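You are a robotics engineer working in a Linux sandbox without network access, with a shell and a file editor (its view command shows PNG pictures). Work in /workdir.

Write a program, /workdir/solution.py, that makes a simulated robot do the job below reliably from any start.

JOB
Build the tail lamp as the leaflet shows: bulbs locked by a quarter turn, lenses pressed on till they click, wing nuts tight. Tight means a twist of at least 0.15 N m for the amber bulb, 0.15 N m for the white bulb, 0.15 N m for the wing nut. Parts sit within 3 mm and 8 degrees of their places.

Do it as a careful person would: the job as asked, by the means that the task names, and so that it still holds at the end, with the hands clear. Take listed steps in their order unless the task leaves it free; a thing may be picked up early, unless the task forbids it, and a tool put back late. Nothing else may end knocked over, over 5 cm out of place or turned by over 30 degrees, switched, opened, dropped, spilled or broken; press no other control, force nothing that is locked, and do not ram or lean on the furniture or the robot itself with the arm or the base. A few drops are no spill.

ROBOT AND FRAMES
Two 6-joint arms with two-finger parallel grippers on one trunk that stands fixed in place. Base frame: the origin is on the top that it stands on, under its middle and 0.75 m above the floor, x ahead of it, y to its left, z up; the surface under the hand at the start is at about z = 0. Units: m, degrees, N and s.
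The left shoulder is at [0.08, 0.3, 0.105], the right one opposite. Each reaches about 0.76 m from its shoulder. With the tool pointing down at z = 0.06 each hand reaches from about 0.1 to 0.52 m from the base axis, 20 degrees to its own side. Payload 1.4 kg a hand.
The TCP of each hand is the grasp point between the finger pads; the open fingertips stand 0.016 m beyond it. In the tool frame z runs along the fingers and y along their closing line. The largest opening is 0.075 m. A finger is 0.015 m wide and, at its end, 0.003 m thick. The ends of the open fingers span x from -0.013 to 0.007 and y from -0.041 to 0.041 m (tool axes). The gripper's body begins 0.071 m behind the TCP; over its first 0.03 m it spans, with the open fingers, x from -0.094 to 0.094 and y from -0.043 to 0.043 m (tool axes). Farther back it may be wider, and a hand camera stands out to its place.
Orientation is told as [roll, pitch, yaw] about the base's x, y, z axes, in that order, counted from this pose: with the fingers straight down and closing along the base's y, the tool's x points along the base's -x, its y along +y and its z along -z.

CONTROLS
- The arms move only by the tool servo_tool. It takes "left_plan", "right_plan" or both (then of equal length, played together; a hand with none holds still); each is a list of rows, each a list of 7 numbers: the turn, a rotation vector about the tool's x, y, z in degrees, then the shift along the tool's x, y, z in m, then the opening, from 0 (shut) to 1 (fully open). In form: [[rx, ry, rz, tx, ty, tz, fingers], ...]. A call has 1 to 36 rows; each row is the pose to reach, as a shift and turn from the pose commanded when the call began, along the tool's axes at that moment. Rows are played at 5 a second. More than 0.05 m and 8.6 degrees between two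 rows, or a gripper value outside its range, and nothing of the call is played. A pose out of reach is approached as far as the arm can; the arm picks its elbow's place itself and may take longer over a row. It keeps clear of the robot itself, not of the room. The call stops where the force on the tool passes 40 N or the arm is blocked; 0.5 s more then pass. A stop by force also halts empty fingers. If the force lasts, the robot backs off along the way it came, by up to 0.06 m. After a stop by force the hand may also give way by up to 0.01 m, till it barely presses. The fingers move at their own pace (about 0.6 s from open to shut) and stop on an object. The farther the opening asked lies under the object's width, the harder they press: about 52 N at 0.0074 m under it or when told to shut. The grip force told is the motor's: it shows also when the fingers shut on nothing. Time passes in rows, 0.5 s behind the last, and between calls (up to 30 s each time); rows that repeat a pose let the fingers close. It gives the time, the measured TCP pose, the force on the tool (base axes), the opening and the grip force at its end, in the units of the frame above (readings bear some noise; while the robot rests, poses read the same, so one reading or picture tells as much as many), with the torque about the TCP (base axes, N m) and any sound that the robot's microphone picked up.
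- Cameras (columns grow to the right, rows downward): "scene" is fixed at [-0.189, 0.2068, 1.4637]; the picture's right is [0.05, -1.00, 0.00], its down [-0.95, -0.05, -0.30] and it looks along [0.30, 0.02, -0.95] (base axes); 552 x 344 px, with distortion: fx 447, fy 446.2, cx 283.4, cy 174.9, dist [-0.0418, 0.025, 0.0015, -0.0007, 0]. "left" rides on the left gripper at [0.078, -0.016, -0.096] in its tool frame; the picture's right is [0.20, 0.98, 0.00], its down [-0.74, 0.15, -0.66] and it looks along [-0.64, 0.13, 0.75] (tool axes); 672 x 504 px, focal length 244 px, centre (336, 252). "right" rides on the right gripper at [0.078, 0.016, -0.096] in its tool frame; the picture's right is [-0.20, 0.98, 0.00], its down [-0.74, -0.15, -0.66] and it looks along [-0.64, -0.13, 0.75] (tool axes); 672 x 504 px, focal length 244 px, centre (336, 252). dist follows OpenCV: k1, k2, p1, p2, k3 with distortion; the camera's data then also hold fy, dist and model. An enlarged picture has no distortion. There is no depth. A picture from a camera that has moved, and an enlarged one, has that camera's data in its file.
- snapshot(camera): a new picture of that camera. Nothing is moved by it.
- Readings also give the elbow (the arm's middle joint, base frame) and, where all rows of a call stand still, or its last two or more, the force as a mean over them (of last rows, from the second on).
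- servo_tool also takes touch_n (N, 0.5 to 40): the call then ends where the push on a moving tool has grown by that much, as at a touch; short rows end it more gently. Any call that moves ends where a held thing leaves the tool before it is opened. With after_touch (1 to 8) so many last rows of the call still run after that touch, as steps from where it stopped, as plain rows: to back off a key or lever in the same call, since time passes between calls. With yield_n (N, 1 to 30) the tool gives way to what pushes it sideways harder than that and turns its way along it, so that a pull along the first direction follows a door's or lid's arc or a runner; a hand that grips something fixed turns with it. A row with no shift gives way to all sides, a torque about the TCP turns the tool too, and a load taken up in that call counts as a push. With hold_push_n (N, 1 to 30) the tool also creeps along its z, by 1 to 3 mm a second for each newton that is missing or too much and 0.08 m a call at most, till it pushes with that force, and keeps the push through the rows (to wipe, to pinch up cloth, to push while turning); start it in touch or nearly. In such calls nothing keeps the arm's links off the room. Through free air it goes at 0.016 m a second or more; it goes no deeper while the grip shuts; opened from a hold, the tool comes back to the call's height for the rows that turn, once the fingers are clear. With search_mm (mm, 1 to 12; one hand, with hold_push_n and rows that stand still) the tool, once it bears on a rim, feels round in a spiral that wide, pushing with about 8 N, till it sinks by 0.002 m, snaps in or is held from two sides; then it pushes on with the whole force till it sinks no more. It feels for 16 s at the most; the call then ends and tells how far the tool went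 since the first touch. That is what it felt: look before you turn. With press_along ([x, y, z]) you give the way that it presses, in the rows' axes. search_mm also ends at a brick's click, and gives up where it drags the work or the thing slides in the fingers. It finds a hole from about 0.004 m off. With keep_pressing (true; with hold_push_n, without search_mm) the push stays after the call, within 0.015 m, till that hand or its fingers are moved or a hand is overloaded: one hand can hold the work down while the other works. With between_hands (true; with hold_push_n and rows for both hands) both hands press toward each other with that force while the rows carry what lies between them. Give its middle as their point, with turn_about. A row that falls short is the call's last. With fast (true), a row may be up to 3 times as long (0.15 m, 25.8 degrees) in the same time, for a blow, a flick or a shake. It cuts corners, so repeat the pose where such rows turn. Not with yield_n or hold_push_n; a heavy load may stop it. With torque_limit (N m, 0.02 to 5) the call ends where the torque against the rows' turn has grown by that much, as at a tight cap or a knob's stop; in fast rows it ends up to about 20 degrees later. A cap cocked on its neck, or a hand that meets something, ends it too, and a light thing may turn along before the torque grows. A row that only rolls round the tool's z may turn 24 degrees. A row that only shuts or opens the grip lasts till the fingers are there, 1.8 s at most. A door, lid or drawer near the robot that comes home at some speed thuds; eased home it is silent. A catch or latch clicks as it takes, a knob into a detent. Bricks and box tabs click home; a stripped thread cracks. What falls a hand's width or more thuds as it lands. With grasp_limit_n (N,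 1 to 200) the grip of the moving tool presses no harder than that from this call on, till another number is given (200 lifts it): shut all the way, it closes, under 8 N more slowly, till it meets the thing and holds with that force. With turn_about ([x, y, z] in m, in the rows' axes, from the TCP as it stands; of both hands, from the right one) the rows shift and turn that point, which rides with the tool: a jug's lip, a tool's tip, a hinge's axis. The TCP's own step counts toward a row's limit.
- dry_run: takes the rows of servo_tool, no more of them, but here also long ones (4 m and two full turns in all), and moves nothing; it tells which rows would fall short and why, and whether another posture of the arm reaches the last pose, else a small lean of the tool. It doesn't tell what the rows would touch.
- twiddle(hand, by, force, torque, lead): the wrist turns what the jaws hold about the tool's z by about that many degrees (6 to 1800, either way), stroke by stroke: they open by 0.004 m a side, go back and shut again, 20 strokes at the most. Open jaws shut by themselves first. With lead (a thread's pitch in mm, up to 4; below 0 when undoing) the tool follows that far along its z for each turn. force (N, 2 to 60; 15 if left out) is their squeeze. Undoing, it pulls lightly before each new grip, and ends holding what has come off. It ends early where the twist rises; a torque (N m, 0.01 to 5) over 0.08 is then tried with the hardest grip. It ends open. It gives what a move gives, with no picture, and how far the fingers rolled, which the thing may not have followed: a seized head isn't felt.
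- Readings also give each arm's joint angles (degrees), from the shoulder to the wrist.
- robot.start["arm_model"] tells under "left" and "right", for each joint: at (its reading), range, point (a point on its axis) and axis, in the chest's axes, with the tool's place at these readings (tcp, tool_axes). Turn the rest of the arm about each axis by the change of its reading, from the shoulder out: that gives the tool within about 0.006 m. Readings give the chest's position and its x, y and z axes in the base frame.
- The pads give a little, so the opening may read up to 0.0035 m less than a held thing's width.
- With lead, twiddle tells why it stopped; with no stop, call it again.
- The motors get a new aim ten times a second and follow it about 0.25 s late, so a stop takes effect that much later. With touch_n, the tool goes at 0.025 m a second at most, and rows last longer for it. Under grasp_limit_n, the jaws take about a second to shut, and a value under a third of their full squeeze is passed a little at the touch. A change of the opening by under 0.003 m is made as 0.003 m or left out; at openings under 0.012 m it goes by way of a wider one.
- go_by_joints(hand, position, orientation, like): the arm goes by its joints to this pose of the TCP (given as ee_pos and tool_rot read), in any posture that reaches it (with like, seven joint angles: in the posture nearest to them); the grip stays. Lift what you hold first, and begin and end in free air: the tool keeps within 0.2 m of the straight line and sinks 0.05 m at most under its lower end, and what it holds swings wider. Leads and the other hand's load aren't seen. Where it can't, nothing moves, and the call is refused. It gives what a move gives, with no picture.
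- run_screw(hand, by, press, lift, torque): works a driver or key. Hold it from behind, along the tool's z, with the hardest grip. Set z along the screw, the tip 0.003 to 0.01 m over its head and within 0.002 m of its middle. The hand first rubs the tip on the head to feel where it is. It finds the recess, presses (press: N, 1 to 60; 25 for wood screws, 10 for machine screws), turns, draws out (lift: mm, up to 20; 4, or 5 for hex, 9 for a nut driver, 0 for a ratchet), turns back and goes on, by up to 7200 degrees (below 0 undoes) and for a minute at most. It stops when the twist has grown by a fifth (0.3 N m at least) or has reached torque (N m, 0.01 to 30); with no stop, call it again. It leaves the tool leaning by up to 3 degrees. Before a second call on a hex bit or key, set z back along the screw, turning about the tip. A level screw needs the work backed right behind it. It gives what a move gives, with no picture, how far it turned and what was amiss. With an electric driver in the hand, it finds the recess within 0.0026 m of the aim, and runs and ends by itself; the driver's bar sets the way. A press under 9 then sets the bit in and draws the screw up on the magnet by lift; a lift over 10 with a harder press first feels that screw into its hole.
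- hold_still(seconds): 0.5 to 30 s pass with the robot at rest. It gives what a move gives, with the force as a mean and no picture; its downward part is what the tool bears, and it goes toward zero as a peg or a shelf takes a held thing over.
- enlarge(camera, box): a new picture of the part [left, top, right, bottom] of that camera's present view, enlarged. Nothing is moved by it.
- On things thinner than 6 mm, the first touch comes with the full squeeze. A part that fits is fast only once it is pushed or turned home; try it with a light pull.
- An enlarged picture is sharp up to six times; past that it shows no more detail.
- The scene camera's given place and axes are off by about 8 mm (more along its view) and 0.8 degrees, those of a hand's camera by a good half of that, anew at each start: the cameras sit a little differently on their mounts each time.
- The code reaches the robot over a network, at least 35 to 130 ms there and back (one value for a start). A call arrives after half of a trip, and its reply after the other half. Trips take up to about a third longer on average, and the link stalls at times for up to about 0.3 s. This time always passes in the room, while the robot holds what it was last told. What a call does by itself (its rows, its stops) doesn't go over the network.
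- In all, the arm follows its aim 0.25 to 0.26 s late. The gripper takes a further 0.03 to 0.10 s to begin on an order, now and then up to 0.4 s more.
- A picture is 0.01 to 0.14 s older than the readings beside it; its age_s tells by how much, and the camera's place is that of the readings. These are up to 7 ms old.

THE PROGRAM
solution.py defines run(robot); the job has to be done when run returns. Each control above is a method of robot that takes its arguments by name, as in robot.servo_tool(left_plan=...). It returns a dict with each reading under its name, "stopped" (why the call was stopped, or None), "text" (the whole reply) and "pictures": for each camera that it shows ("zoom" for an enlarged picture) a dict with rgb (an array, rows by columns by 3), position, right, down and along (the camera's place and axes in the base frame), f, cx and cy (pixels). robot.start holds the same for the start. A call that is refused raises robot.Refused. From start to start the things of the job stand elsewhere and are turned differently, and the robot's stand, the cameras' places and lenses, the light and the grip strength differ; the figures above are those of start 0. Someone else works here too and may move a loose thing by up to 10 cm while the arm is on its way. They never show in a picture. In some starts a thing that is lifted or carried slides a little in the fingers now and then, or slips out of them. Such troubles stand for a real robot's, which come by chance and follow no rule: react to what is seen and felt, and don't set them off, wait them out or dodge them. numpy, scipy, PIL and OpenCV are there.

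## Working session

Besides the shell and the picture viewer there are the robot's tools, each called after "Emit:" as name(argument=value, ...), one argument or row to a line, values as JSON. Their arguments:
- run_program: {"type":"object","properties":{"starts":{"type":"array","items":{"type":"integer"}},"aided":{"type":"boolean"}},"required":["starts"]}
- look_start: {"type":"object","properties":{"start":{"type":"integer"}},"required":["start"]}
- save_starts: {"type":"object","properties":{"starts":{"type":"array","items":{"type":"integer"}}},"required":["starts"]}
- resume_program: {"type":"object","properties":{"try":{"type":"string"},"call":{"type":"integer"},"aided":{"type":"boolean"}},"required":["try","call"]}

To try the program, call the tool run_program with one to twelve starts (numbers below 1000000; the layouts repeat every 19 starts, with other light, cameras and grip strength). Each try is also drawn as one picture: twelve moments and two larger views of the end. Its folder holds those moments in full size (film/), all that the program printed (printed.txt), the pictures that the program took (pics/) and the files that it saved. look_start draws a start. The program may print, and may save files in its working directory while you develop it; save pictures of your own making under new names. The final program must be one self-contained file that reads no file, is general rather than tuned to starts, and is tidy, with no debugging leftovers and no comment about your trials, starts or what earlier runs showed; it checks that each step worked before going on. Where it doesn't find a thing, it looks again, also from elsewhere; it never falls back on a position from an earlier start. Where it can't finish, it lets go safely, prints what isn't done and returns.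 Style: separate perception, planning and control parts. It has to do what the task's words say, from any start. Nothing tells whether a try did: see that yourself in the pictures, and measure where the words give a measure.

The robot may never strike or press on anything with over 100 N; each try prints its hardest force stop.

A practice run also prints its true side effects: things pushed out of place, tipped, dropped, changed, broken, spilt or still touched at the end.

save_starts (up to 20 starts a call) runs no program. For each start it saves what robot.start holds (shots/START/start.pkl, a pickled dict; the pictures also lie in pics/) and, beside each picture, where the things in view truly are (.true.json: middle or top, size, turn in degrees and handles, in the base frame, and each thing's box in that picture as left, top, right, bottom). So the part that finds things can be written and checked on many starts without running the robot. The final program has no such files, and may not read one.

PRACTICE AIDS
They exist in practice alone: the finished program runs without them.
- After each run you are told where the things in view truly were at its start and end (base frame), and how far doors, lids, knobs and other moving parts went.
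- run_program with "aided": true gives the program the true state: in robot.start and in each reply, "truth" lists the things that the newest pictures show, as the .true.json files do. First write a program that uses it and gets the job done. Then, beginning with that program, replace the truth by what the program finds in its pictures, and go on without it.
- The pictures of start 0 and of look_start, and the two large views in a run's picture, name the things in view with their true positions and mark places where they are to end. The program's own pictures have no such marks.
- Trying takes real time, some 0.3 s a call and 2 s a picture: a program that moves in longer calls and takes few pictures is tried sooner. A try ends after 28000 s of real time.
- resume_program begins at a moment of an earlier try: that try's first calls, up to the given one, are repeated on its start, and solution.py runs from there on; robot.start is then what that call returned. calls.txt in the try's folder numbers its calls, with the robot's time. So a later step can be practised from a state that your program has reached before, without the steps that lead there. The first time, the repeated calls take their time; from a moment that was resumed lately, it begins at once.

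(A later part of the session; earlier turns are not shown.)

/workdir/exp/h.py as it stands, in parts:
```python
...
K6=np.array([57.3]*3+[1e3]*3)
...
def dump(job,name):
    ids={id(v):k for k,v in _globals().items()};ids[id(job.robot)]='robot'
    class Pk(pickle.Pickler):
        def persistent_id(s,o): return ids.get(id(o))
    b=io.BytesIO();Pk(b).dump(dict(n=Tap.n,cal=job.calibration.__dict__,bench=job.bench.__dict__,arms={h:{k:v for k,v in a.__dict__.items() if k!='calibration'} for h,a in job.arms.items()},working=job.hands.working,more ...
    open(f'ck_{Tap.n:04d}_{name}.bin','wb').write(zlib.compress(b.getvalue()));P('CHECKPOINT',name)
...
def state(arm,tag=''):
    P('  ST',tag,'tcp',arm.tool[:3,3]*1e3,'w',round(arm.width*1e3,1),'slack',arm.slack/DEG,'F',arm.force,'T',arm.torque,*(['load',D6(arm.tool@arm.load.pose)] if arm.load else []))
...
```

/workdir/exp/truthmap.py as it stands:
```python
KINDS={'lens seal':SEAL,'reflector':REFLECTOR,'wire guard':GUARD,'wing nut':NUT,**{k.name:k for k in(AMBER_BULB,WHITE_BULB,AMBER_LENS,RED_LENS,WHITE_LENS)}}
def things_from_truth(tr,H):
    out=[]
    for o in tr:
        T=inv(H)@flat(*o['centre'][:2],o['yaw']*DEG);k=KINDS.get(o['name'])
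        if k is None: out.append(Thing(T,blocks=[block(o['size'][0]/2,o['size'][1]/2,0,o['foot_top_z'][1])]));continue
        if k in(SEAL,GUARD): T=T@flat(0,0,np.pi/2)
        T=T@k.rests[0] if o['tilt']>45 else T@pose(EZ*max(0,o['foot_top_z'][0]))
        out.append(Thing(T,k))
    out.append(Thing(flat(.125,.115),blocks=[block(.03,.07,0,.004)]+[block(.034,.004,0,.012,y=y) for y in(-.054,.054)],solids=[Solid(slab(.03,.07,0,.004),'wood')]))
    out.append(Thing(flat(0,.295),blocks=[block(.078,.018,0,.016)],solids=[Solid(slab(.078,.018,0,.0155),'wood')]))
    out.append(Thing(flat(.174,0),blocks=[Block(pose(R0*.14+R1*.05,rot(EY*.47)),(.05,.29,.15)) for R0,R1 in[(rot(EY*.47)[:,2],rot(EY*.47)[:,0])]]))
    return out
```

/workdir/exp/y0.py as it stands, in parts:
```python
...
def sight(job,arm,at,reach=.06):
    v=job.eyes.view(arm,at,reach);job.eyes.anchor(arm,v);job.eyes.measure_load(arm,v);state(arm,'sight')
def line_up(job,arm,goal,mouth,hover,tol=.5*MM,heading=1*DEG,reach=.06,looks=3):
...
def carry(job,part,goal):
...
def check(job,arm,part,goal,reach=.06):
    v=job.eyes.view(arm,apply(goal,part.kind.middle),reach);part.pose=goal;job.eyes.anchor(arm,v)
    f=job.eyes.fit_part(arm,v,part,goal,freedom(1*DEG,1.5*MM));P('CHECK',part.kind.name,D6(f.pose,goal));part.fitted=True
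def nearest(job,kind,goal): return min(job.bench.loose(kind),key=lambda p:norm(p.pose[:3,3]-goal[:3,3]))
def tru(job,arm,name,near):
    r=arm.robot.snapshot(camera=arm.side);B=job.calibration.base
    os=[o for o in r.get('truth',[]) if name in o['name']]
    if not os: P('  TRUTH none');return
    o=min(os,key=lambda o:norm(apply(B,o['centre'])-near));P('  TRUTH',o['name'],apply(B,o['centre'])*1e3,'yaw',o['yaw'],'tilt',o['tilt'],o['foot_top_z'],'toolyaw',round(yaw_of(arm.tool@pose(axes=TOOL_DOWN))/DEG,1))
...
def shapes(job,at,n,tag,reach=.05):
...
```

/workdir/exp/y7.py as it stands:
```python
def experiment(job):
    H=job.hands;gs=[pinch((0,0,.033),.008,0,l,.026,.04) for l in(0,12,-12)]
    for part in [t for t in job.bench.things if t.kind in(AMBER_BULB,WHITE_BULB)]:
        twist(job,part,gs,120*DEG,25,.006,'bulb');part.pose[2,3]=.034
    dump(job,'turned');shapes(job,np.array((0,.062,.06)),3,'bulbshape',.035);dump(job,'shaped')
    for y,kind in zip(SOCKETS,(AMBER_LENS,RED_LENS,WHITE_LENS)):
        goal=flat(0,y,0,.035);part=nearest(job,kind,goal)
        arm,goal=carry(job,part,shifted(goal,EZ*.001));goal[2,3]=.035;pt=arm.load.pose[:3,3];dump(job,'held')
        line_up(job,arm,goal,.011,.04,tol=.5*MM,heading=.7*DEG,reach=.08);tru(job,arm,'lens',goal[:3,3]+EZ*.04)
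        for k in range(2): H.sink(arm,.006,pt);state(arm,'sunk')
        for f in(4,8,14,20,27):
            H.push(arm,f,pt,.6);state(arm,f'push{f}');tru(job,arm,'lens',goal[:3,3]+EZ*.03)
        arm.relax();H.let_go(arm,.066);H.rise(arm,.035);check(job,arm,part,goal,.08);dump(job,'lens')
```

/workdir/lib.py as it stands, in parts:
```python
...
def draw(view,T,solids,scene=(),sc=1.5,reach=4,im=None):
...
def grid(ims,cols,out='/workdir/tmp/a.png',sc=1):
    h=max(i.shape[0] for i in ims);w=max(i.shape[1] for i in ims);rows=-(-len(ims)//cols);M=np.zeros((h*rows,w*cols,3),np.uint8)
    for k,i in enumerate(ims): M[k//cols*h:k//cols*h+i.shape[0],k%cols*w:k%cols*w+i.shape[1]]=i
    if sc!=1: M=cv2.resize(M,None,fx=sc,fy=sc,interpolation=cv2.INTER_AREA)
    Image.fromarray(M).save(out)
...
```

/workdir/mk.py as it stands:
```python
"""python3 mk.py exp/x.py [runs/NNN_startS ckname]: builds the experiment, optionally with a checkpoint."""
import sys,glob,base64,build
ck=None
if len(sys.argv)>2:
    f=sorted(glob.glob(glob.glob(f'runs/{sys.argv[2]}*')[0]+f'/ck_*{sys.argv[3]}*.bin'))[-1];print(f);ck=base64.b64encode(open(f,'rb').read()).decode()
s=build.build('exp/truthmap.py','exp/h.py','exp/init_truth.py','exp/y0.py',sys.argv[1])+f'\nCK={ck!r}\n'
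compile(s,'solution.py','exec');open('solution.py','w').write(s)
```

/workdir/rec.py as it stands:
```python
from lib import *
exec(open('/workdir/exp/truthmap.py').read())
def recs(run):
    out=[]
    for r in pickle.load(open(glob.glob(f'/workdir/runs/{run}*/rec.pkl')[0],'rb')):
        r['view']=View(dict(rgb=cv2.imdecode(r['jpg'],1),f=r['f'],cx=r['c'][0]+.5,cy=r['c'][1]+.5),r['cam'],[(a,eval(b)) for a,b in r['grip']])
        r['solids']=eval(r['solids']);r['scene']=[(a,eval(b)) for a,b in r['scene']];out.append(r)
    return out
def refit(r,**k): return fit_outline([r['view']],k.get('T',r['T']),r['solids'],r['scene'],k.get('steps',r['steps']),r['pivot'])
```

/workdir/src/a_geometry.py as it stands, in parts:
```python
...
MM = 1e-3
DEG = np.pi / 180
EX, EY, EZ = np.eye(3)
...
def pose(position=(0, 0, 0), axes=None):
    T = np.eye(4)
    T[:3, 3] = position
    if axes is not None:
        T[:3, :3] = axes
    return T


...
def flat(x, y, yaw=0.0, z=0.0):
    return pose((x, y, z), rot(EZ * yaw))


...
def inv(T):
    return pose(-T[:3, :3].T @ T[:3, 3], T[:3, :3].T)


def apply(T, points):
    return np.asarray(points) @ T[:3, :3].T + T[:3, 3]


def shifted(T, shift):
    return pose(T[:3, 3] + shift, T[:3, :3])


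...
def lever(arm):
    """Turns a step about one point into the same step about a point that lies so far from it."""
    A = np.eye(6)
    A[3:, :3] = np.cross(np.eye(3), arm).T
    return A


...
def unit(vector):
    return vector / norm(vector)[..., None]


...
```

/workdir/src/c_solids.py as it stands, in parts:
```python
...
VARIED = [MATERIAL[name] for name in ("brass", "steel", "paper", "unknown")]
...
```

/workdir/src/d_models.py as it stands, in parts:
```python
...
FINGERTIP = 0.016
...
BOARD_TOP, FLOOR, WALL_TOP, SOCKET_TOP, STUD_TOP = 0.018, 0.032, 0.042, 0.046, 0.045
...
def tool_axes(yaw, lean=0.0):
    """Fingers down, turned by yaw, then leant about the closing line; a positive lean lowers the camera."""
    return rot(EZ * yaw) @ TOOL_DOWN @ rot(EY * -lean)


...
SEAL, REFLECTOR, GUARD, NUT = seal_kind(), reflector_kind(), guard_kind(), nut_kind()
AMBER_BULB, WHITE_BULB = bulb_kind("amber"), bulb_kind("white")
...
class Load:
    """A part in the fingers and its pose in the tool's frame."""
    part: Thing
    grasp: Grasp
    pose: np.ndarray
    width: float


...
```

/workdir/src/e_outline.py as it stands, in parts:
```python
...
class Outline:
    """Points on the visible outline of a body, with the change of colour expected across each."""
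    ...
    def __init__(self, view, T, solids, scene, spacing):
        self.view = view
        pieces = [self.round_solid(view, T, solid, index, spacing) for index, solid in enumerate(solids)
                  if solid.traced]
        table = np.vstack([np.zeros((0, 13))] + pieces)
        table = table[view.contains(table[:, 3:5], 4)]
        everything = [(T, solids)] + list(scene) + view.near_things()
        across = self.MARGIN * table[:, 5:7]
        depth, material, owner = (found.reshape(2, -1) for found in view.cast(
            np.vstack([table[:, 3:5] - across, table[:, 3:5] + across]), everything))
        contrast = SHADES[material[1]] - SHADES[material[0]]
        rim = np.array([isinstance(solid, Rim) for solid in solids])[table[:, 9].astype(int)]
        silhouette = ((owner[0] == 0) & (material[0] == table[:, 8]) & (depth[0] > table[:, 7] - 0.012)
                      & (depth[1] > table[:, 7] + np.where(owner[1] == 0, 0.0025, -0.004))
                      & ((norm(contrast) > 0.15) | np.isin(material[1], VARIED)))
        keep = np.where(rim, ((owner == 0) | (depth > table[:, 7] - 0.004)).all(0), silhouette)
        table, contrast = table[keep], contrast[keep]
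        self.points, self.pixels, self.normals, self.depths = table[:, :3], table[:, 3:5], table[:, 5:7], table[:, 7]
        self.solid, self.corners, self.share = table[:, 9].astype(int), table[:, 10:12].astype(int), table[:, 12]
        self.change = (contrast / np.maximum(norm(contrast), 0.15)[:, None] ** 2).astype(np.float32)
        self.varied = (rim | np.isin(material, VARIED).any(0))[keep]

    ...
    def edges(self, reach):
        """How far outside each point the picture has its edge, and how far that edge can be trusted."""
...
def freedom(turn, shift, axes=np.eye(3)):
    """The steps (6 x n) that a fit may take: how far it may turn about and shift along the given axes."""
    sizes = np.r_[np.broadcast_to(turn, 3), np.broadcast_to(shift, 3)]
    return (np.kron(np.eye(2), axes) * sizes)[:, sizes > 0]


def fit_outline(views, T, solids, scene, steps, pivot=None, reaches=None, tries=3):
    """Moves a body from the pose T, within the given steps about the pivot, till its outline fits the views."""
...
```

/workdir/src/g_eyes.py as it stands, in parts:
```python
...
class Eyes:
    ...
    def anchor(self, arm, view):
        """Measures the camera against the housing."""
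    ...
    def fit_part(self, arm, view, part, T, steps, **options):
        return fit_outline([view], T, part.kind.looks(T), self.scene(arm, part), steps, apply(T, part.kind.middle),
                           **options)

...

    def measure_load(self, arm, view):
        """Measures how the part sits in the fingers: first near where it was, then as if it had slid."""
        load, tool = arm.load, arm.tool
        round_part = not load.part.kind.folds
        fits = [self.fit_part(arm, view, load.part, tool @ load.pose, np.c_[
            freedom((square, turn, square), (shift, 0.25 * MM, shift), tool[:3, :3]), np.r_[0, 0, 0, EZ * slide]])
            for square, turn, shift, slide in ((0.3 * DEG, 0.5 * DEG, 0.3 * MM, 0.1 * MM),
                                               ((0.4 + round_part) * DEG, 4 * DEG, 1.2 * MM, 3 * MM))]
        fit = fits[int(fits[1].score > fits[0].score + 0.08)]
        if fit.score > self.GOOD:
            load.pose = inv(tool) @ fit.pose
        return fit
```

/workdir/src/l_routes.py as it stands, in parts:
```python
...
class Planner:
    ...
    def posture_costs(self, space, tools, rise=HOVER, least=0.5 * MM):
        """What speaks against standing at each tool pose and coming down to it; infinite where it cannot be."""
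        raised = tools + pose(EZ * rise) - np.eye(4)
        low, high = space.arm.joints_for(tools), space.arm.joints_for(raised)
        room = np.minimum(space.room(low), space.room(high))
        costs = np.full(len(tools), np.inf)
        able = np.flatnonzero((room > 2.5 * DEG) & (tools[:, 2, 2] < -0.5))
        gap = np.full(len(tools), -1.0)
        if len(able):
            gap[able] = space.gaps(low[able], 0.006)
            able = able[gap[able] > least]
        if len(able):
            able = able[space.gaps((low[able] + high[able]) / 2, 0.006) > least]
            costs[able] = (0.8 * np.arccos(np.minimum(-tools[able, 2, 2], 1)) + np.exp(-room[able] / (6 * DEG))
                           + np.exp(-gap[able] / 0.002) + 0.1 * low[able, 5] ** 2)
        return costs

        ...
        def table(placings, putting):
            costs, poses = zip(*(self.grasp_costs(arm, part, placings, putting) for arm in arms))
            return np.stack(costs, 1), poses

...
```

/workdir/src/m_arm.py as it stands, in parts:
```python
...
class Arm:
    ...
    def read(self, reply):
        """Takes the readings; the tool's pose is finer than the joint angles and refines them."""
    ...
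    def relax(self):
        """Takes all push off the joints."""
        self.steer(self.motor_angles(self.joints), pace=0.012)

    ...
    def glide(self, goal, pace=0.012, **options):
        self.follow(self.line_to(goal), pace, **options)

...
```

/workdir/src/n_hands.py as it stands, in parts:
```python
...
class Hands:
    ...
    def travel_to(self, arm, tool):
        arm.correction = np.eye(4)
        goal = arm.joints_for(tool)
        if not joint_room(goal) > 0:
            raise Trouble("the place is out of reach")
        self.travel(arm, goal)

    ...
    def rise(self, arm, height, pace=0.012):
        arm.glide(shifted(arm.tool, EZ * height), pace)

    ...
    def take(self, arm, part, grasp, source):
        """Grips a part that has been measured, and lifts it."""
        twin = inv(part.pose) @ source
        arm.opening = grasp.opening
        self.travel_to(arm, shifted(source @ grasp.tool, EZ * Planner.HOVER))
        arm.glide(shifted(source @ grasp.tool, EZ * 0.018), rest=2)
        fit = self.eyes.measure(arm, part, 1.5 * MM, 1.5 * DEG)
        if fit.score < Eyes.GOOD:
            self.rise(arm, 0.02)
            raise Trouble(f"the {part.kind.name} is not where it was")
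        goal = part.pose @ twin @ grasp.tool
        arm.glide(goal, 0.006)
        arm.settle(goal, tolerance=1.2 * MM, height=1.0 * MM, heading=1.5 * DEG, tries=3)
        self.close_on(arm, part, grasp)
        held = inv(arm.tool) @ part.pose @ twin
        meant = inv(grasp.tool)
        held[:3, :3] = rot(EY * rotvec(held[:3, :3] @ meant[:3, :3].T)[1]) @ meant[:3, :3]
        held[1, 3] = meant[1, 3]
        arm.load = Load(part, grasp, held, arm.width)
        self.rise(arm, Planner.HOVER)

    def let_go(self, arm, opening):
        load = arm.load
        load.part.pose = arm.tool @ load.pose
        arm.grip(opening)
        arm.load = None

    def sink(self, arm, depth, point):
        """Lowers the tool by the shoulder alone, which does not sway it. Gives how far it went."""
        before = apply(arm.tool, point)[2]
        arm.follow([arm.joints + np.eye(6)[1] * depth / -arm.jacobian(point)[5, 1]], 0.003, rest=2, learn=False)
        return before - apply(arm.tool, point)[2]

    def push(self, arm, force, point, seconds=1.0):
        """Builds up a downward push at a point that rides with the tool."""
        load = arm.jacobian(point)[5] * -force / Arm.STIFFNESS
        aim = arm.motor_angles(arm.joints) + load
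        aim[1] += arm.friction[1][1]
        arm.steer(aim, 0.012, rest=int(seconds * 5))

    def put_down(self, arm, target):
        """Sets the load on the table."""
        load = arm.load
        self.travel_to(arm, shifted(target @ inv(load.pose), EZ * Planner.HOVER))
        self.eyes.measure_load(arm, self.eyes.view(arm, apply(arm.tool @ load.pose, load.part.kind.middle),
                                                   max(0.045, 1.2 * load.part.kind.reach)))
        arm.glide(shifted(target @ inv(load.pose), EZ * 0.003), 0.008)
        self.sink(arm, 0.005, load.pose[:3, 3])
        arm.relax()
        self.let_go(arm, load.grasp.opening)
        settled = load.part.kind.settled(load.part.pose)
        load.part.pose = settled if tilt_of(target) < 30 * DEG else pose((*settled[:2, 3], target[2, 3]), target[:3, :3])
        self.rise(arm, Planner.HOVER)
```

```bash
cd /workdir && cat runs/022*/out.txt | sed 's/tcp \[[^]]*\]//' | cut -c1-190 | grep -v "fit housing\|settle\|sink\|close_on\|take \|ST turn" | head -130
```

```text
 319    0.0 STROKE right 1 120.0 98
 327  457.1   ST gripped  w 25.0 slack [-0.31 -0.02  0.31  0.28 -0.05 -0.19] F [0.3 2.1 1. ] T [-0.04 -0.04 -0.03]
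 328  457.1   TRUTH amber bulb [-0.94 60.22 58.  ] yaw 151.0 tilt 0 [0.036, 0.081] toolyaw 97.8
 335  472.5   TRUTH amber bulb [-0.94 60.22 57.  ] yaw 60.0 tilt 0 [0.034, 0.08] toolyaw -19.3
 338  476.6 STROKE right 0 120.0 45
 345  487.9   ST gripped  w 24.2 slack [-0.39 -0.3   0.27 -0.25  0.15  0.25] F [-0.1  0.6 -0.3] T [0.03 0.   0.06]
 346  487.9   TRUTH white bulb [  1.14 -63.68  58.  ] yaw -150.0 tilt 0 [0.036, 0.081] toolyaw 44.9
 352  500.2   TRUTH white bulb [  1.14 -63.68  57.  ] yaw 120.0 tilt 0 [0.034, 0.08] toolyaw -64.9
 355  504.3 STROKE left 1 120.0 -7
 363  521.1   ST gripped  w 24.6 slack [-0.25 -0.21  0.04  0.24 -0.14  0.23] F [ 3.6 -3.7  1.6] T [ 0.06  0.06 -0.03]
 364  521.1   TRUTH white bulb [ 0.12 -1.69 58.  ] yaw 165.0 tilt 0 [0.035, 0.081] toolyaw -7.7
 371  536.9   TRUTH white bulb [ 0.12 -1.69 57.  ] yaw 75.0 tilt 0 [0.034, 0.08] toolyaw -123.9
 374  541.2 CHECKPOINT turned
 397  580.0 CHECKPOINT shaped
 397  580.0 HOP amber lens right True [  -5.76  -14.25  -43.75  -27.13 -296.94   41.35] [ 11.78 -11.78  89.45  -0.    59.03  77.35]
 399  584.4      fit amber_lens 223 0.99 [ 0.07  0.19 -0.46  2.71 -1.15  0.66]
 402  588.8      fit amber_lens 361 0.89 [ 0.03 -0.11 -0.32  1.07 -0.47 -0.08]
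 406  595.6   ST taken  w 55.4 slack [ 0.27 -0.97 -1.42  0.83 -0.34  0.3 ] F [ 0.1 -0.7 -4.7] T [-0.02 -0.08  0.02] load [  -0.28   -0.06  -44.49  -21.2  -300.98   34.85]
 406  595.6 CHECKPOINT held
 409  601.9      fit amber_lens 227 0.88 [-0.17 -0.06 -0.06 -0.05 -0.3  -0.09]
 409  601.9      fit amber_lens 226 0.78 [-0.45 -0.13 -0.14 -0.06 -0.62  0.19]
 409  601.9   ST sight  w 55.4 slack [ 0.48  1.19  0.44 -0.33  0.93 -0.79] F [1.6 1.7 2.6] T [-0.12  0.   -0.08] load [ 0.07 -0.35 90.01  0.92 63.49 85.67]
 411  604.7      fit amber_lens 213 0.74 [-0.2  -0.11 -0.01  0.09 -0.23  0.  ]
 411  604.7      fit amber_lens 212 0.73 [-0.03 -0.13 -0.08  0.01 -0.4   0.06]
 411  604.7   ST sight  w 55.4 slack [ 0.45 -2.16  1.47 -1.29  0.86 -0.82] F [7.6 8.3 2.2] T [-0.1   0.01 -0.05] load [-0.5   0.42 90.06 -0.26 61.66 44.24]
 416  609.1      fit amber_lens 218 0.71 [-0.21 -0.16 -0.03  0.07 -0.09  0.1 ]
 416  609.1      fit amber_lens 219 0.74 [-0.43 -0.16 -0.04  0.04 -0.27  0.3 ]
 416  609.1   ST sight  w 55.4 slack [ 0.29  0.19  0.29 -0.29  0.18  0.15] F [-2.2 -2.7 -0.9] T [-0.01 -0.03  0.  ] load [-1.   -0.46 89.97  0.04 61.99 50.56]
 419  611.4      fit amber_lens 219 0.68 [-0.14 -0.08 -0.08  0.06 -0.09  0.06]
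 419  611.4      fit amber_lens 223 0.69 [-0.31 -0.02 -0.09 -0.01 -0.26  0.25]
 419  611.4   ST sight  w 55.4 slack [ 0.23  0.21  0.23 -0.24  0.03  0.18] F [ 0.6 -0.1  0.6] T [0.   0.03 0.02] load [-1.49 -0.54 89.89  0.44 61.77 49.18]
 421  612.7   TRUTH amber lens [-2.06 60.48 77.  ] yaw 0.0 tilt 1 [0.05, 0.103] toolyaw 90.3
 422  615.0   ST sunk  w 55.4 slack [ 0.24  1.74  0.11 -0.18  0.04  0.15] F [-0.9 -0.6  1.5] T [-0.03 -0.03  0.02] load [-1.28 -0.33 89.89 -0.27 61.96 47.73]
 423  617.2   ST sunk  w 55.4 slack [ 0.23  1.46  0.17 -0.21  0.06  0.18] F [-1.4 -1.6  1.3] T [-0.03  0.    0.03] load [-1.36  0.11 89.93 -0.41 61.69 44.86]
 424  618.6   ST push4  w 55.4 slack [0.01 1.31 0.75 0.39 0.21 0.03] F [-0.7 -1.5  0.8] T [ 0.01  0.04 -0.01] load [-1.72  1.01 89.92  0.02 60.83 37.76]
 425  618.6   TRUTH amber lens [-1.06 60.49 65.  ] yaw 0.0 tilt 1 [0.038, 0.092] toolyaw 90.1
 426  620.3   ST push8  w 55.4 slack [ 0.12  2.97  1.44  0.71 -0.04 -0.07] F [ 0.1 -0.3  8.1] T [ 0.05 -0.02  0.03] load [-1.69  1.31 89.79  0.64 61.07 33.83]
 427  620.3   TRUTH amber lens [-1.06 60.49 62.  ] yaw 0.0 tilt 2 [0.035, 0.089] toolyaw 89.9
 428  622.0   ST push14  w 55.4 slack [0.08 5.09 2.65 0.58 0.06 0.06] F [-2.9 -3.3 13.1] T [ 0.29 -0.23  0.  ] load [-1.82  1.53 89.86  0.52 60.61 32.51]
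 429  622.0   TRUTH amber lens [-1.06 60.49 62.  ] yaw 0.0 tilt 2 [0.035, 0.089] toolyaw 90.0
 430  623.8    << servo_tool None heard: snap
 430  623.8   ST push20  w 55.4 slack [-0.01  6.83  3.75  0.7   0.22  0.05] F [-3.3 -3.5 20.6] T [ 0.32 -0.37 -0.03] load [-2.13  1.9  90.04 -0.34 60.06 30.69]
 431  623.8   TRUTH amber lens [-1.06 60.49 61.  ] yaw 0.0 tilt 0 [0.035, 0.087] toolyaw 90.2
 432  625.5   ST push27  w 55.4 slack [ 0.12  8.54  4.64  1.    0.09 -0.02] F [-2.  -2.8 25.7] T [ 0.31 -0.51  0.  ] load [-2.28  2.95 90.1  -2.3  58.28 24.46]
 433  625.5   TRUTH amber lens [-1.06 60.49 61.  ] yaw 0.0 tilt 0 [0.035, 0.087] toolyaw 90.1
 437  631.3      fit amber_lens 241 0.86 [-0.15 -0.27  0.2  -0.12  0.43 -0.51]
 437  631.3 CHECK amber lens [-0.15 -0.27  0.2  -0.    0.36 -0.51]
 437  631.3 CHECKPOINT lens
 437  631.3 HOP red lens right True [  -8.11  -13.5   -61.64  -14.39 -443.38   41.35] [ 11.78 -11.78  89.45  -0.    -2.97  77.35]
 440  638.5      fit red_lens 341 0.85 [ 0.37  0.23 -0.15  4.75 -2.67 -0.68]
 443  642.3      fit red_lens 366 0.72 [-0.09 -0.26 -0.12 -0.27  0.65 -0.62]
 447  649.3   ST taken  w 55.4 slack [-0.38 -1.35 -1.29  0.65  0.36  0.32] F [-0.8  0.5 -4. ] T [-0.06  0.02  0.07] load [  -0.03    0.15  -62.27   -9.02 -447.36   34.29]
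 447  649.3 CHECKPOINT held
 450  656.1      fit red_lens 257 0.71 [ 0.26 -0.05  0.01  0.12  0.48  0.69]
 450  656.1      fit red_lens 252 0.79 [-0.22 -0.07 -0.01  0.11  0.32  1.02]
 450  656.1   ST sight  w 55.4 slack [-0.37  0.77  1.44 -1.5   1.22 -0.65] F [-1.2  1.5  2.5] T [-0.08  0.   -0.07] load [-0.42  0.35 89.85  1.65 -0.81 87.53]
 452  659.1      fit red_lens 227 0.67 [-0.   -0.04 -0.02  0.02 -0.01 -0.03]
 452  659.1      fit red_lens 221 0.63 [-1.42  0.06  0.08  0.01  0.72 -1.01]
 452  659.1   ST sight  w 55.4 slack [-0.22 -1.99  1.17 -1.08  0.94 -0.63] F [5.2 6.4 1.4] T [-0.13 -0.01 -0.04] load [ 0.16 -0.11 89.92  0.17 -0.11 46.57]
 455  661.5      fit red_lens 233 0.7 [-0.06 -0.02 -0.06  0.    0.05  0.05]
 455  661.5      fit red_lens 235 0.7 [-0.43 -0.01 -0.07  0.02  0.04  0.14]
 455  661.5   ST sight  w 55.4 slack [-0.28  0.19  0.26  0.1  -0.   -0.28] F [ 0.1 -0.7  0.5] T [0.01 0.   0.01] load [ 0.1  -0.56 89.87  0.27  0.36 49.69]
 456  661.5   TRUTH red lens [-0.15 -2.59 76.  ] yaw 90.0 tilt 1 [0.05, 0.103] toolyaw 90.0
 457  664.0   ST sunk  w 55.4 slack [-0.21  1.05  0.22  0.07 -0.07 -0.28] F [-3.4 -2.  -0.3] T [0.04 0.01 0.01] load [ 0.16  0.31 89.81 -0.29 -0.66 44.95]
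 458  666.0   ST sunk  w 55.4 slack [-0.2   1.42  0.17  0.12 -0.07 -0.28] F [-1.2 -1.3  1.1] T [ 0.02 -0.01 -0.02] load [ 0.14  0.68 89.78 -0.47 -1.01 42.6 ]
 459  667.5   ST push4  w 55.4 slack [-0.18  1.27  0.76  0.28  0.02  0.02] F [-0.4 -1.1  2.9] T [0.03 0.11 0.01] load [ 0.05  1.24 89.99 -1.32 -0.43 38.66]
 460  667.5   TRUTH red lens [-0.15 -2.59 65.  ] yaw 90.0 tilt 1 [0.038, 0.092] toolyaw 89.8
 461  669.1   ST push8  w 55.4 slack [ 0.06  2.38  1.51  0.67 -0.19 -0.03] F [0.9 0.6 8.4] T [ 0.08 -0.02 -0.02] load [ 0.17  1.44 89.97 -0.56  0.57 35.2 ]
 462  669.1   TRUTH red lens [-0.16 -1.59 62.  ] yaw 90.0 tilt 1 [0.035, 0.089] toolyaw 89.8
 463  670.9   ST push14  w 55.4 slack [ 0.06  4.4   2.53  0.52 -0.21 -0.03] F [-1.9 -1.3 12.9] T [-0.02  0.01  0.03] load [ 0.22  1.63 89.99 -0.91  0.37 33.94]
 464  670.9   TRUTH red lens [-0.16 -1.59 62.  ] yaw 90.0 tilt 1 [0.035, 0.089] toolyaw 89.7
 465  672.5    << servo_tool None heard: snap
 465  672.5   ST push20  w 55.4 slack [-0.09  5.89  3.69  0.59 -0.07 -0.02] F [-1.7 -1.1 19.9] T [ 0.18 -0.54  0.03] load [ 0.01  1.92 90.17 -1.55  0.26 32.32]
 466  672.5   TRUTH red lens [-0.16 -1.59 61.  ] yaw 90.0 tilt 1 [0.035, 0.088] toolyaw 89.9
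 467  674.3   ST push27  w 55.4 slack [ 0.04  7.33  4.6   0.7  -0.19 -0.07] F [-2.6 -1.9 24.8] T [ 0.26 -0.6   0.03] load [-0.11  3.04 90.23 -3.62 -1.9  26.53]
 468  674.3   TRUTH red lens [-0.16 -1.59 61.  ] yaw 90.0 tilt 1 [0.035, 0.088] toolyaw 89.8
 472  680.4      fit red_lens 195 0.78 [-0.02  0.38  0.11  0.16  1.42 -1.91]
 472  680.4 CHECK red lens [-0.02  0.38  0.11 -0.01  1.41 -1.91]
 472  680.4 CHECKPOINT lens
 472  680.4 HOP white lens right True [   0.      0.      8.   -137.98 -157.28   42.  ] [  0.     0.    90.01  -0.   -64.    78.  ]
 474  685.2      fit white_lens 274 0.91 [ 0.07 -0.26  0.29 -0.11 -1.99 -0.17]
 477  689.0      fit white_lens 314 0.95 [-0.06  0.03  0.21  0.57  0.38  0.08]
 481  695.8   ST taken  w 55.4 slack [ 0.01 -1.09 -1.11  0.53 -0.31 -0.28] F [ 0.5 -0.4 -4.2] T [ 0.06  0.01 -0.03] load [  -0.27    0.01    8.81 -135.94 -158.2    36.06]
 481  695.8 CHECKPOINT held
 483  700.0      fit white_lens 252 0.94 [ 0.06  0.07 -0.24 -0.12 -0.12  0.01]
 483  700.0      fit white_lens 253 0.93 [ 0.13  0.08 -0.26 -0.14 -0.2   0.1 ]
 483  700.0   ST sight  w 55.4 slack [-0.49  0.91 -0.99 -0.71  0.67 -0.74] F [-6.8 -5.  -3.4] T [-0.08  0.   -0.07] load [  0.74  -0.44  89.74  -1.   -59.61  87.44]
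 485  703.0      fit white_lens 209 0.9 [ 0.11  0.02 -0.   -0.01  0.1   0.19]
 485  703.0      fit white_lens 190 0.89 [ 0.19  0.01  0.02 -0.04 -0.01  0.34]
 485  703.0   ST sight  w 55.4 slack [-0.39 -1.71  0.94 -0.64 -1.48 -0.49] F [4.7 5.5 2. ] T [ 0.    0.12 -0.07] load [  0.55  -0.52  90.12  -1.   -58.82  47.06]
 491  708.3      fit white_lens 212 0.86 [ 0.    0.09 -0.02 -0.01  0.04  0.13]
 491  708.3      fit white_lens 213 0.88 [ 0.11  0.11 -0.01 -0.04 -0.07  0.26]
 491  708.3   ST sight  w 55.4 slack [-0.28 -0.11  0.22 -0.09  0.22 -0.25] F [1.6 2.1 1.1] T [-0.04 -0.03 -0.04] load [ -0.33  -0.56  90.04   0.59 -61.5   48.88]
 492  708.3   TRUTH white lens [  1.72 -65.51  74.  ] yaw 0.0 tilt 0 [0.048, 0.1] toolyaw 90.3
 493  710.7   ST sunk  w 55.4 slack [-0.29  1.42  0.27 -0.12  0.19 -0.25] F [-3.6 -2.6  1.8] T [ 0.07 -0.05 -0.02] load [ -0.29  -0.07  90.05   0.24 -61.61  46.47]
 494  712.7   ST sunk  w 55.4 slack [-0.28  1.83  0.29 -0.1   0.19 -0.24] F [-4.4 -3.6  2. ] T [ 0.16 -0.04  0.  ] load [ -0.29  -0.04  90.04   0.36 -61.62  46.26]
 495  714.1   ST push4  w 55.4 slack [ 0.03  1.76  0.64 -0.33  0.4  -0.  ] F [-2.9 -2.7  4.4] T [ 0.1  -0.05 -0.04] load [ -0.27  -0.09  90.01   0.53 -61.51  46.2 ]
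 496  714.1   TRUTH white lens [  1.72 -65.51  72.  ] yaw 0.0 tilt 0 [0.046, 0.098] toolyaw 90.3
 497  715.6   ST push8  w 55.4 slack [-0.07  2.72  1.19 -0.57  0.75  0.02] F [-0.4 -0.5  8.3] T [0.12 0.01 0.01] load [ -0.16  -0.21  90.12   0.26 -60.56  45.79]
 498  715.6   TRUTH white lens [  1.7  -64.51  72.  ] yaw 0.0 tilt 0 [0.046, 0.098] toolyaw 90.4
 499  717.3   ST push14  w 55.4 slack [-0.07  4.06  2.23 -1.24  1.32  0.  ] F [-1.2 -1.4 13.2] T [0.25 0.   0.02] load [  0.    -0.19  90.22  -0.47 -59.59  45.34]
 500  717.3   TRUTH white lens [  1.7  -64.51  72.  ] yaw 0.0 tilt 0 [0.046, 0.098] toolyaw 90.5
 501  719.0   ST push20  w 55.4 slack [ 0.08  5.32  3.18 -1.79  1.96  0.01] F [-0.7 -2.  19.8] T [ 0.43  0.02 -0.02] load [  0.12  -0.01  90.19  -0.68 -59.5   44.02]
 502  719.0   TRUTH white lens [  1.69 -63.51  71.  ] yaw 0.0 tilt 0 [0.045, 0.098] toolyaw 90.4
 503  720.7   ST push27  w 55.4 slack [ 0.29  6.19  3.79 -3.04  3.64 -0.14] F [-0.4 -1.3 24. ] T [ 0.53 -0.13 -0.01] load [ -0.84   2.17  89.8   -2.01 -67.18  37.26]
 504  720.7   TRUTH white lens [  1.77 -68.51  66.  ] yaw 0.0 tilt 12 [0.035, 0.097] toolyaw 90.1
 508  726.2      fit white_lens 201 0.93 [ 0.69 -0.18  0.24 -0.04  0.73  1.57]
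 508  726.2 CHECK white lens [ 0.69 -0.18  0.24  0.05  1.04  1.57]
 508  726.2 CHECKPOINT lens
 508  726.2 END
```

```bash
cd /workdir
cat > t14.py <<'E'
from rec import *
R=[r for r in recs("022") if r['name']=='bulbshape'];ims=[];T=flat(0,.062,0,.034);Z=[];E=[]
for r in R:
    sc=[s for s in r['scene'] if s[1] is not AMBER_BULB.standing_solids];so=AMBER_BULB.standing_solids;v=r['view']
    f=fit_outline([v],T,so,sc,freedom(0,.002),apply(T,EZ*.03));ray=unit(apply(T,EZ*.03)-v.pose[:3,3]);print(ray,round(f.score,2),f.step[3:]*1e3,'along',round(f.step[3:]@ray*1e3,2))
    f=fit_outline([v],T,so,sc,freedom(0,(.0005,.0005,0),v.pose[:3,:3]),apply(T,EZ*.03))
    o=Outline(v,f.pose,so,sc,2);d,w=o.edges(6);d=d*o.depths/v.focal*1e3;L=apply(inv(f.pose),o.points)*1e3;k=(o.solid!=2)&(w>.5);Z+=list(L[k,2]);E+=list(d[k]);print('  rim',np.median(d[o.solid==2]) if (o.solid==2).any() else None,f.step[3:]*1e3)
    ims.append(draw(v,f.pose,so,sc,1))
Z,E=np.array(Z),np.array(E)
for z in range(12,47,2): k=np.abs(Z-z)<1;print(z,k.sum(),np.median(E[k]).round(2) if k.any() else '',end=' | ')
grid(ims,3,sc=.75)
E
python3 t14.py
```

```text
[ 0.72  0.53 -0.44] 0.49 [0.22 0.1  0.84] along -0.16
  rim -0.00818150994199097 [0.14 0.05 0.86]
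[ 0.85 -0.36 -0.39] 0.61 [0.67 0.06 0.44] along 0.38
  rim -0.1356616675822041 [0.21 0.25 0.65]
[ 0.12 -0.44 -0.89] 0.72 [ 0.12 -0.28 -0.15] along 0.27
  rim 0.6402616620661707 [ 0.07 -0.13  0.12]
[-0.08  0.13 -0.99] 0.82 [-0.21 -0.78  0.52] along -0.61
  rim -0.09757231857993728 [-0.25 -0.69 -0.09]
[ 0.56  0.74 -0.37] 0.68 [1.09 0.67 0.12] along 1.07
  rim -0.27068345173471975 [ 0.42 -0.23  0.5 ]
[ 0.   -0.22 -0.98] 0.82 [-0.06 -0.34  0.75] along -0.65
  rim -0.5817532091667145 [-0.07 -0.46  0.21]
12 40 0.08 | 14 40 0.09 | 16 40 0.04 | 18 41 0.1 | 20 49 0.05 | 22 41 -0.03 | 24 27 -0.01 | 26 29 0.09 | 28 34 -0.0 | 30 34 -0.09 | 32 30 0.02 | 34 31 -0.04 | 36 214 0.01 | 38 181 0.03 | 40 21 -0.02 | 42 49 -0.0 | 44 16 -0.09 | 46 0  | 
```

View /workdir/tmp/a.png

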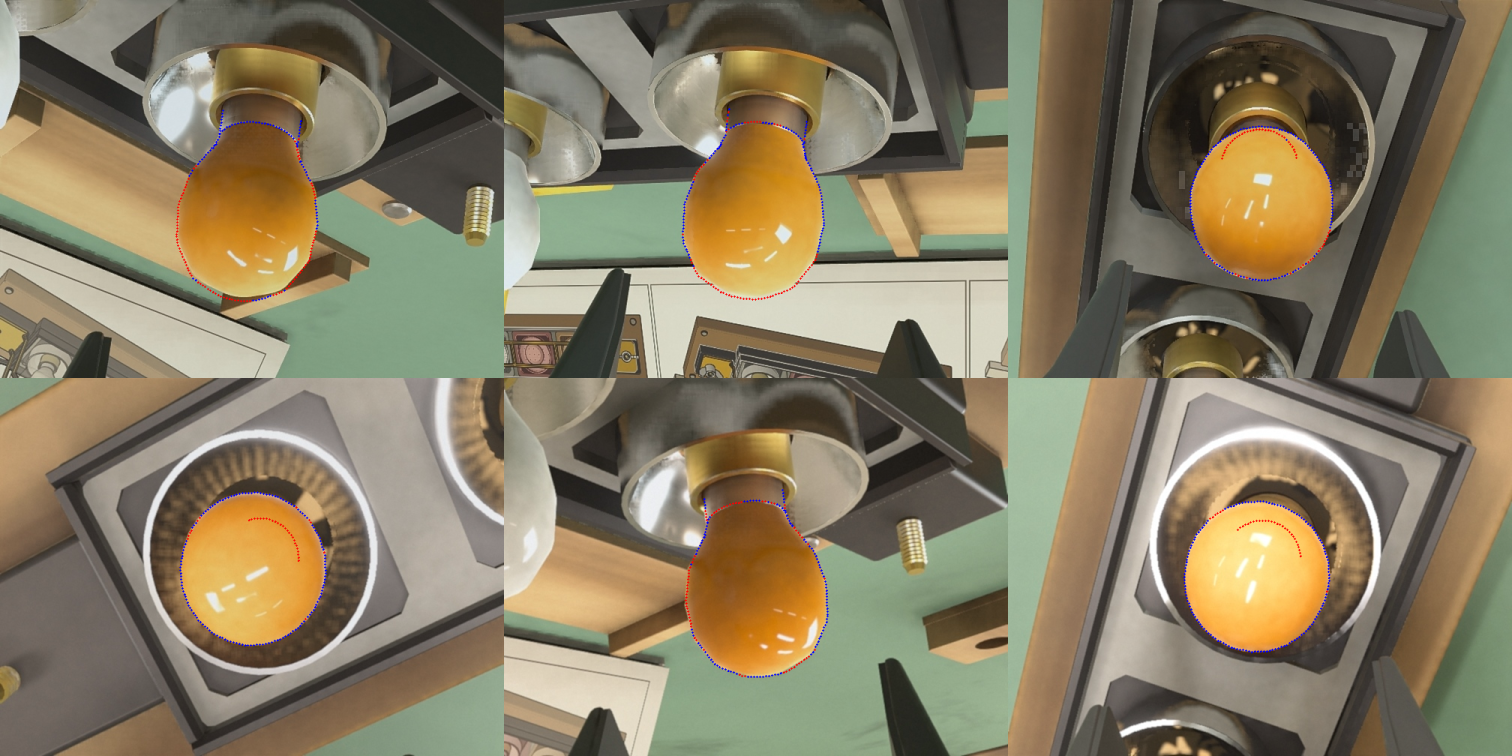

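```bash
cd /workdir && python3 - <<'E'
def sub(f,a,b):
    s=open(f).read();assert a in s,(f,a);open(f,'w').write(s.replace(a,b))
sub('src/e_outline.py','''        keep = np.where(rim, ((owner == 0) | (depth > table[:, 7] - 0.004)).all(0), silhouette)''','''        unhidden = ((owner == 0) & np.isin(material, VARIED)) | (depth > table[:, 7] - 0.004)
        keep = np.where(rim, unhidden.all(0), silhouette)''')
E
cat > t15.py <<'E'
from rec import *
R=recs("021");ims=[]
for r in R:
    if r['name']=='housing' and 185<r['n']<225:
        f=refit(r);C=np.linalg.inv(f.information+np.linalg.inv(r['steps']@r['steps'].T));A=lever(np.array((0,.062,.046))-r['view'].pose[:3,3])
        print(r['n'],r['view'].pose[:3,3]*1e3,f.count,round(f.score,2),(A@f.step)*K6,'sd',np.sqrt(np.diag(A@C@A.T))*K6)
        if len(ims)<8: ims.append(draw(r['view'],f.pose,r['solids'],r['scene'],1))
grid([ims[0],ims[3],ims[-2],ims[-1]],2,sc=1)
E
python3 t15.py
```

```text
196 [-107.61  142.49   84.67] 402 0.65 [ 0.14 -0.5   0.02 -3.32  1.08  0.35] sd [0.1  0.17 0.2  0.6  0.47 0.26]
198 [-107.81  142.38   71.56] 406 0.66 [ 0.07 -0.31  0.28 -3.06  1.18  0.47] sd [0.06 0.14 0.19 0.4  0.18 0.1 ]
200 [-104.03  140.88   61.96] 347 0.72 [0.03 0.18 0.09 0.11 0.25 0.1 ] sd [0.06 0.13 0.2  0.52 0.19 0.09]
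202 [-105.41  141.25   59.23] 223 0.74 [-0.    0.19 -0.18 -1.02 -0.44 -0.32] sd [0.07 0.13 0.24 0.62 0.19 0.12]
212 [-105.19  141.25   59.45] 359 0.65 [ 0.01  0.01 -0.04 -0.29  0.19  0.15] sd [0.06 0.13 0.23 0.6  0.19 0.09]
220 [-102.67  138.58   82.78] 397 0.66 [-0.04 -0.26  0.   -0.26 -0.73  0.4 ] sd [0.07 0.12 0.15 0.32 0.17 0.12]
```

View /workdir/tmp/a.png

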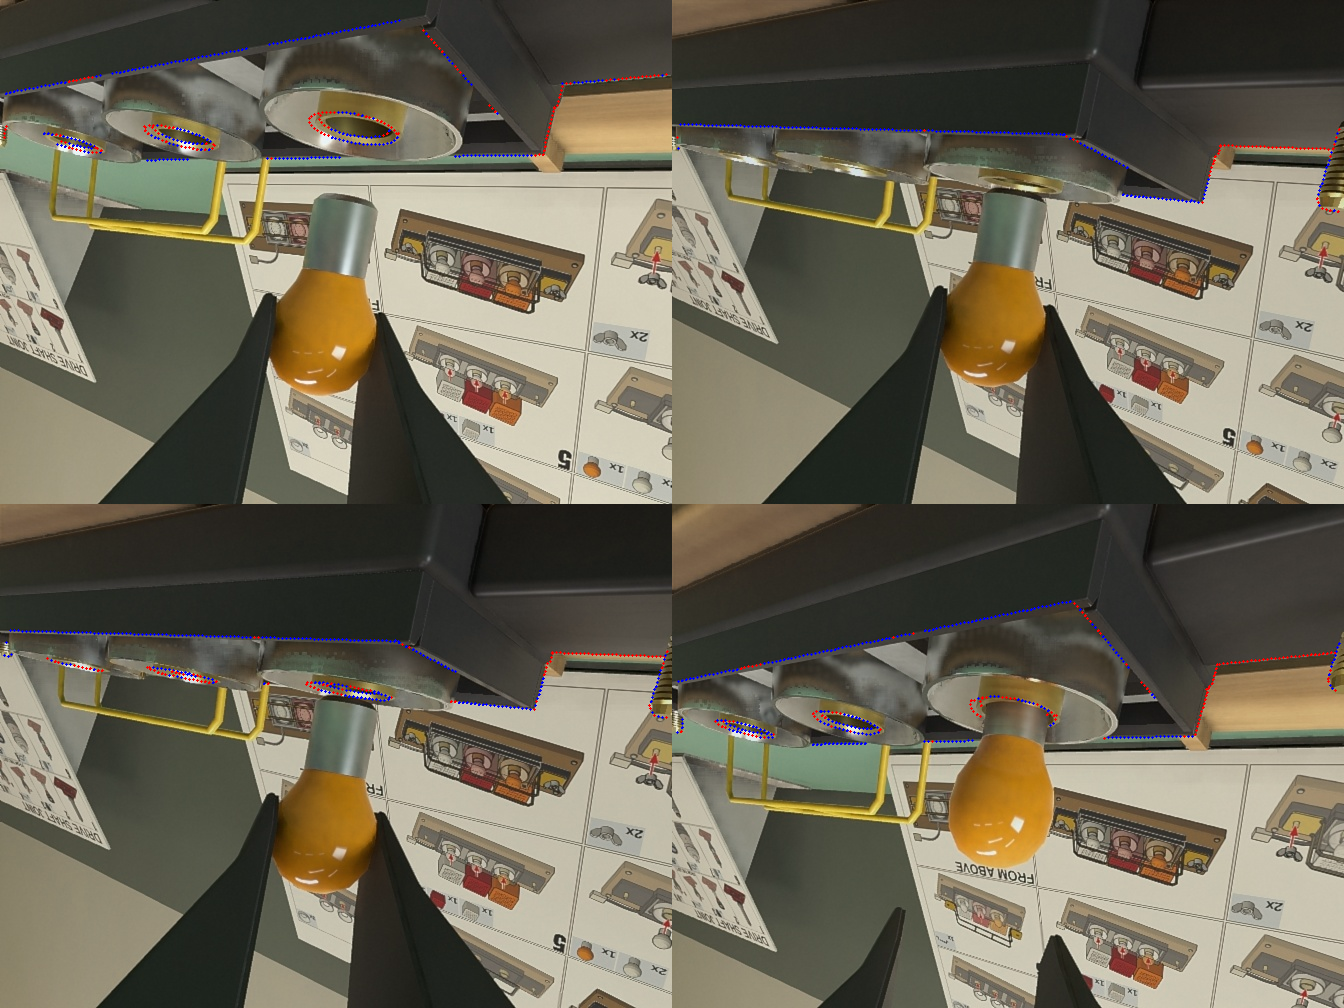

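```bash
cd /workdir && python3 - <<'E'
def sub(f,a,b):
    s=open(f).read();assert a in s,(f,a);open(f,'w').write(s.replace(a,b))
s=open('src/g_eyes.py').read()
a=s.index('    def measure_load')
s=s[:a]+'''    def measure_load(self, arm):
        """Measures how the part sits in the fingers: first near where it was gripped, then as if it had slid."""
        load, tool, kind = arm.load, arm.tool, arm.load.part.kind
        view = self.view(arm, apply(tool @ load.pose, kind.middle), max(0.04, 1.2 * kind.reach))
        fits = [self.fit_part(arm, view, load.part, tool @ load.gripped, np.c_[
            freedom((square, turn, square), (shift, 0.3 * MM, shift), tool[:3, :3]), np.r_[0, 0, 0, EZ * slide]])
            for square, turn, shift, slide in (((0.4 + (not kind.folds)) * DEG, 0.7 * DEG, 0.6 * MM, 0.1 * MM),
                                               ((0.4 + (not kind.folds)) * DEG, 4 * DEG, 1.5 * MM, 3 * MM))]
        slid = fits[1].score > max(fits[0].score + 0.15, self.GOOD)
        if fits[slid].score > self.GOOD:
            load.pose = inv(tool) @ fits[slid].pose
        if slid:
            load.gripped = load.pose
        return fits[slid]
'''
s=s.replace('slid = fits[1].score > max(fits[0].score + 0.15, self.GOOD)','slid = int(fits[1].score > max(fits[0].score + 0.15, self.GOOD))')
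open('src/g_eyes.py','w').write(s)
sub('src/d_models.py','''    """A part in the fingers and its pose in the tool's frame."""
    part: Thing
    grasp: Grasp
    pose: np.ndarray
''','''    """A part in the fingers, with its pose in the tool's frame as it was gripped and as it was last seen."""
    part: Thing
    grasp: Grasp
    gripped: np.ndarray
    pose: np.ndarray
''')
sub('src/n_hands.py','Load(part, grasp, held, arm.width)','Load(part, grasp, held, held, arm.width)')
sub('src/n_hands.py','''        self.eyes.measure_load(arm, self.eyes.view(arm, apply(arm.tool @ load.pose, load.part.kind.middle),
                                                   max(0.045, 1.2 * load.part.kind.reach)))''','''        self.eyes.measure_load(arm)''')
sub('src/l_routes.py','0.8 * np.arccos(np.minimum(-tools[able, 2, 2], 1))','2.5 * (1 + tools[able, 2, 2])')
sub('exp/y0.py',"v=job.eyes.view(arm,at,reach);job.eyes.anchor(arm,v);job.eyes.measure_load(arm,v);state(arm,'sight')","job.eyes.anchor(arm,job.eyes.view(arm,at*(1,.6,0)+EZ*.03,.13));job.eyes.measure_load(arm);state(arm,'sight')")
E
cat > exp/y8.py <<'E'
def experiment(job):
    H=job.hands;arm=job.arms['right'];arm.opening=.02
    T=pose((0,-.062,.087+FINGERTIP),tool_axes(90*DEG));H.travel_to(arm,shifted(T,EZ*.02));job.eyes.anchor(arm,job.eyes.view(arm,EZ*.03,.13));arm.glide(shifted(T,EZ*.004),.008)
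    for f in(8,14,20,26):
        H.push(arm,f,(0,0,FINGERTIP),.6);state(arm,f'push{f}')
        if 'snap' in arm.said: break
    arm.relax();H.rise(arm,.025);arm.opening=.075
    shapes(job,np.array((0,0,.06)),4,'lensshape',.1);dump(job,'lenses')
    goal=flat(0,0,0,FLOOR);part=nearest(job,GUARD,goal)
    arm,goal=carry(job,part,shifted(goal,EZ*.001));goal[2,3]=FLOOR;pt=arm.load.pose[:3,3];dump(job,'held')
    line_up(job,arm,goal,.013,.05,tol=.4*MM,heading=.2*DEG);tru(job,arm,'guard',goal[:3,3]+EZ*.04);dump(job,'up')
    for k in range(2): H.sink(arm,.006,pt);state(arm,'sunk')
    for f in(3,6,10):
        H.push(arm,f,pt,.6);state(arm,f'push{f}');tru(job,arm,'guard',goal[:3,3]+EZ*.03)
    arm.relax();H.let_go(arm,.075);H.rise(arm,.035);check(job,arm,part,goal,.14);dump(job,'guard')
E
python3 mk.py exp/y8.py 022 0508
```

```text
runs/022_start17/ck_0508_lens.bin
```

Emit:
resume_program(
  try="022_start17",
  call=508,
  aided=true,
)

```text
start 17: the program ran to its end; ended at 826 s after 72 calls; force stops 0; side effects: none; picture: runs/023_start17/film.png
truly, at the start (base frame, m): lens seal middle [0.455, 0.095, 0.014], turned -90.0 degrees; reflector middle [0.127, -0.094, 0.007], turned -162.0 degrees; reflector middle [0.479, 0.256, 0.007], turned -113.0 degrees; reflector middle [0.141, -0.012, 0.007], turned 15.0 degrees; wire guard middle [0.435, -0.196, 0.032], turned -86.0 degrees; amber bulb middle [0.243, 0.372, 0.011], turned 152.0 degrees; white bulb middle [0.322, 0.373, 0.011], turned 46.0 degrees; white bulb middle [0.398, 0.233, 0.011], turned -179.0 degrees; amber lens middle [0.305, -0.319, 0.026], turned -134.0 degrees; red lens middle [0.317, -0.466, 0.026], turned -62.0 degrees; white lens middle [0.194, -0.177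, 0.026], turned -82.0 degrees; wing nut middle [0.254, -0.049, 0.009], turned -77.0 degrees; wing nut middle [0.209, -0.054, 0.007], turned 27.0 degrees; slider block middle [0.42, -0.545, 0.009], turned -90.0 degrees; slider block middle [0.36, -0.545, 0.009], turned -90.0 degrees; cross pin middle [0.281, -0.545, 0.015], turned -90.0 degrees
truly, at the end (base frame, m): lens seal middle [0.329, -0.019, 0.034], turned -90.0 degrees; reflector middle [0.33, -0.02, 0.039], turned 105.0 degrees; reflector middle [0.33, -0.082, 0.039], turned -151.0 degrees; reflector middle [0.33, 0.043, 0.039], turned 46.0 degrees; wire guard middle [0.33, -0.019, 0.064], turned -90.0 degrees; amber bulb middle [0.33, 0.042, 0.057], turned 61.0 degrees; white bulb middle [0.33, -0.082, 0.057], turned 120.0 degrees; white bulb middle [0.33, -0.02, 0.057], turned 76.0 degrees; amber lens middle [0.33, 0.042, 0.061], turned 0.0 degrees; red lens middle [0.33, -0.02, 0.061], turned 90.0 degrees; white lens middle [0.33, -0.082, 0.061], turned 0.0 degrees; wing nut middle [0.254, -0.049, 0.009], turned -77.0 degrees; wing nut middle [0.209, -0.054, 0.007], turned 27.0 degrees; tail lamp leaflet middle [0.605, -0.008, 0.133], turned -88.0 degrees
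```

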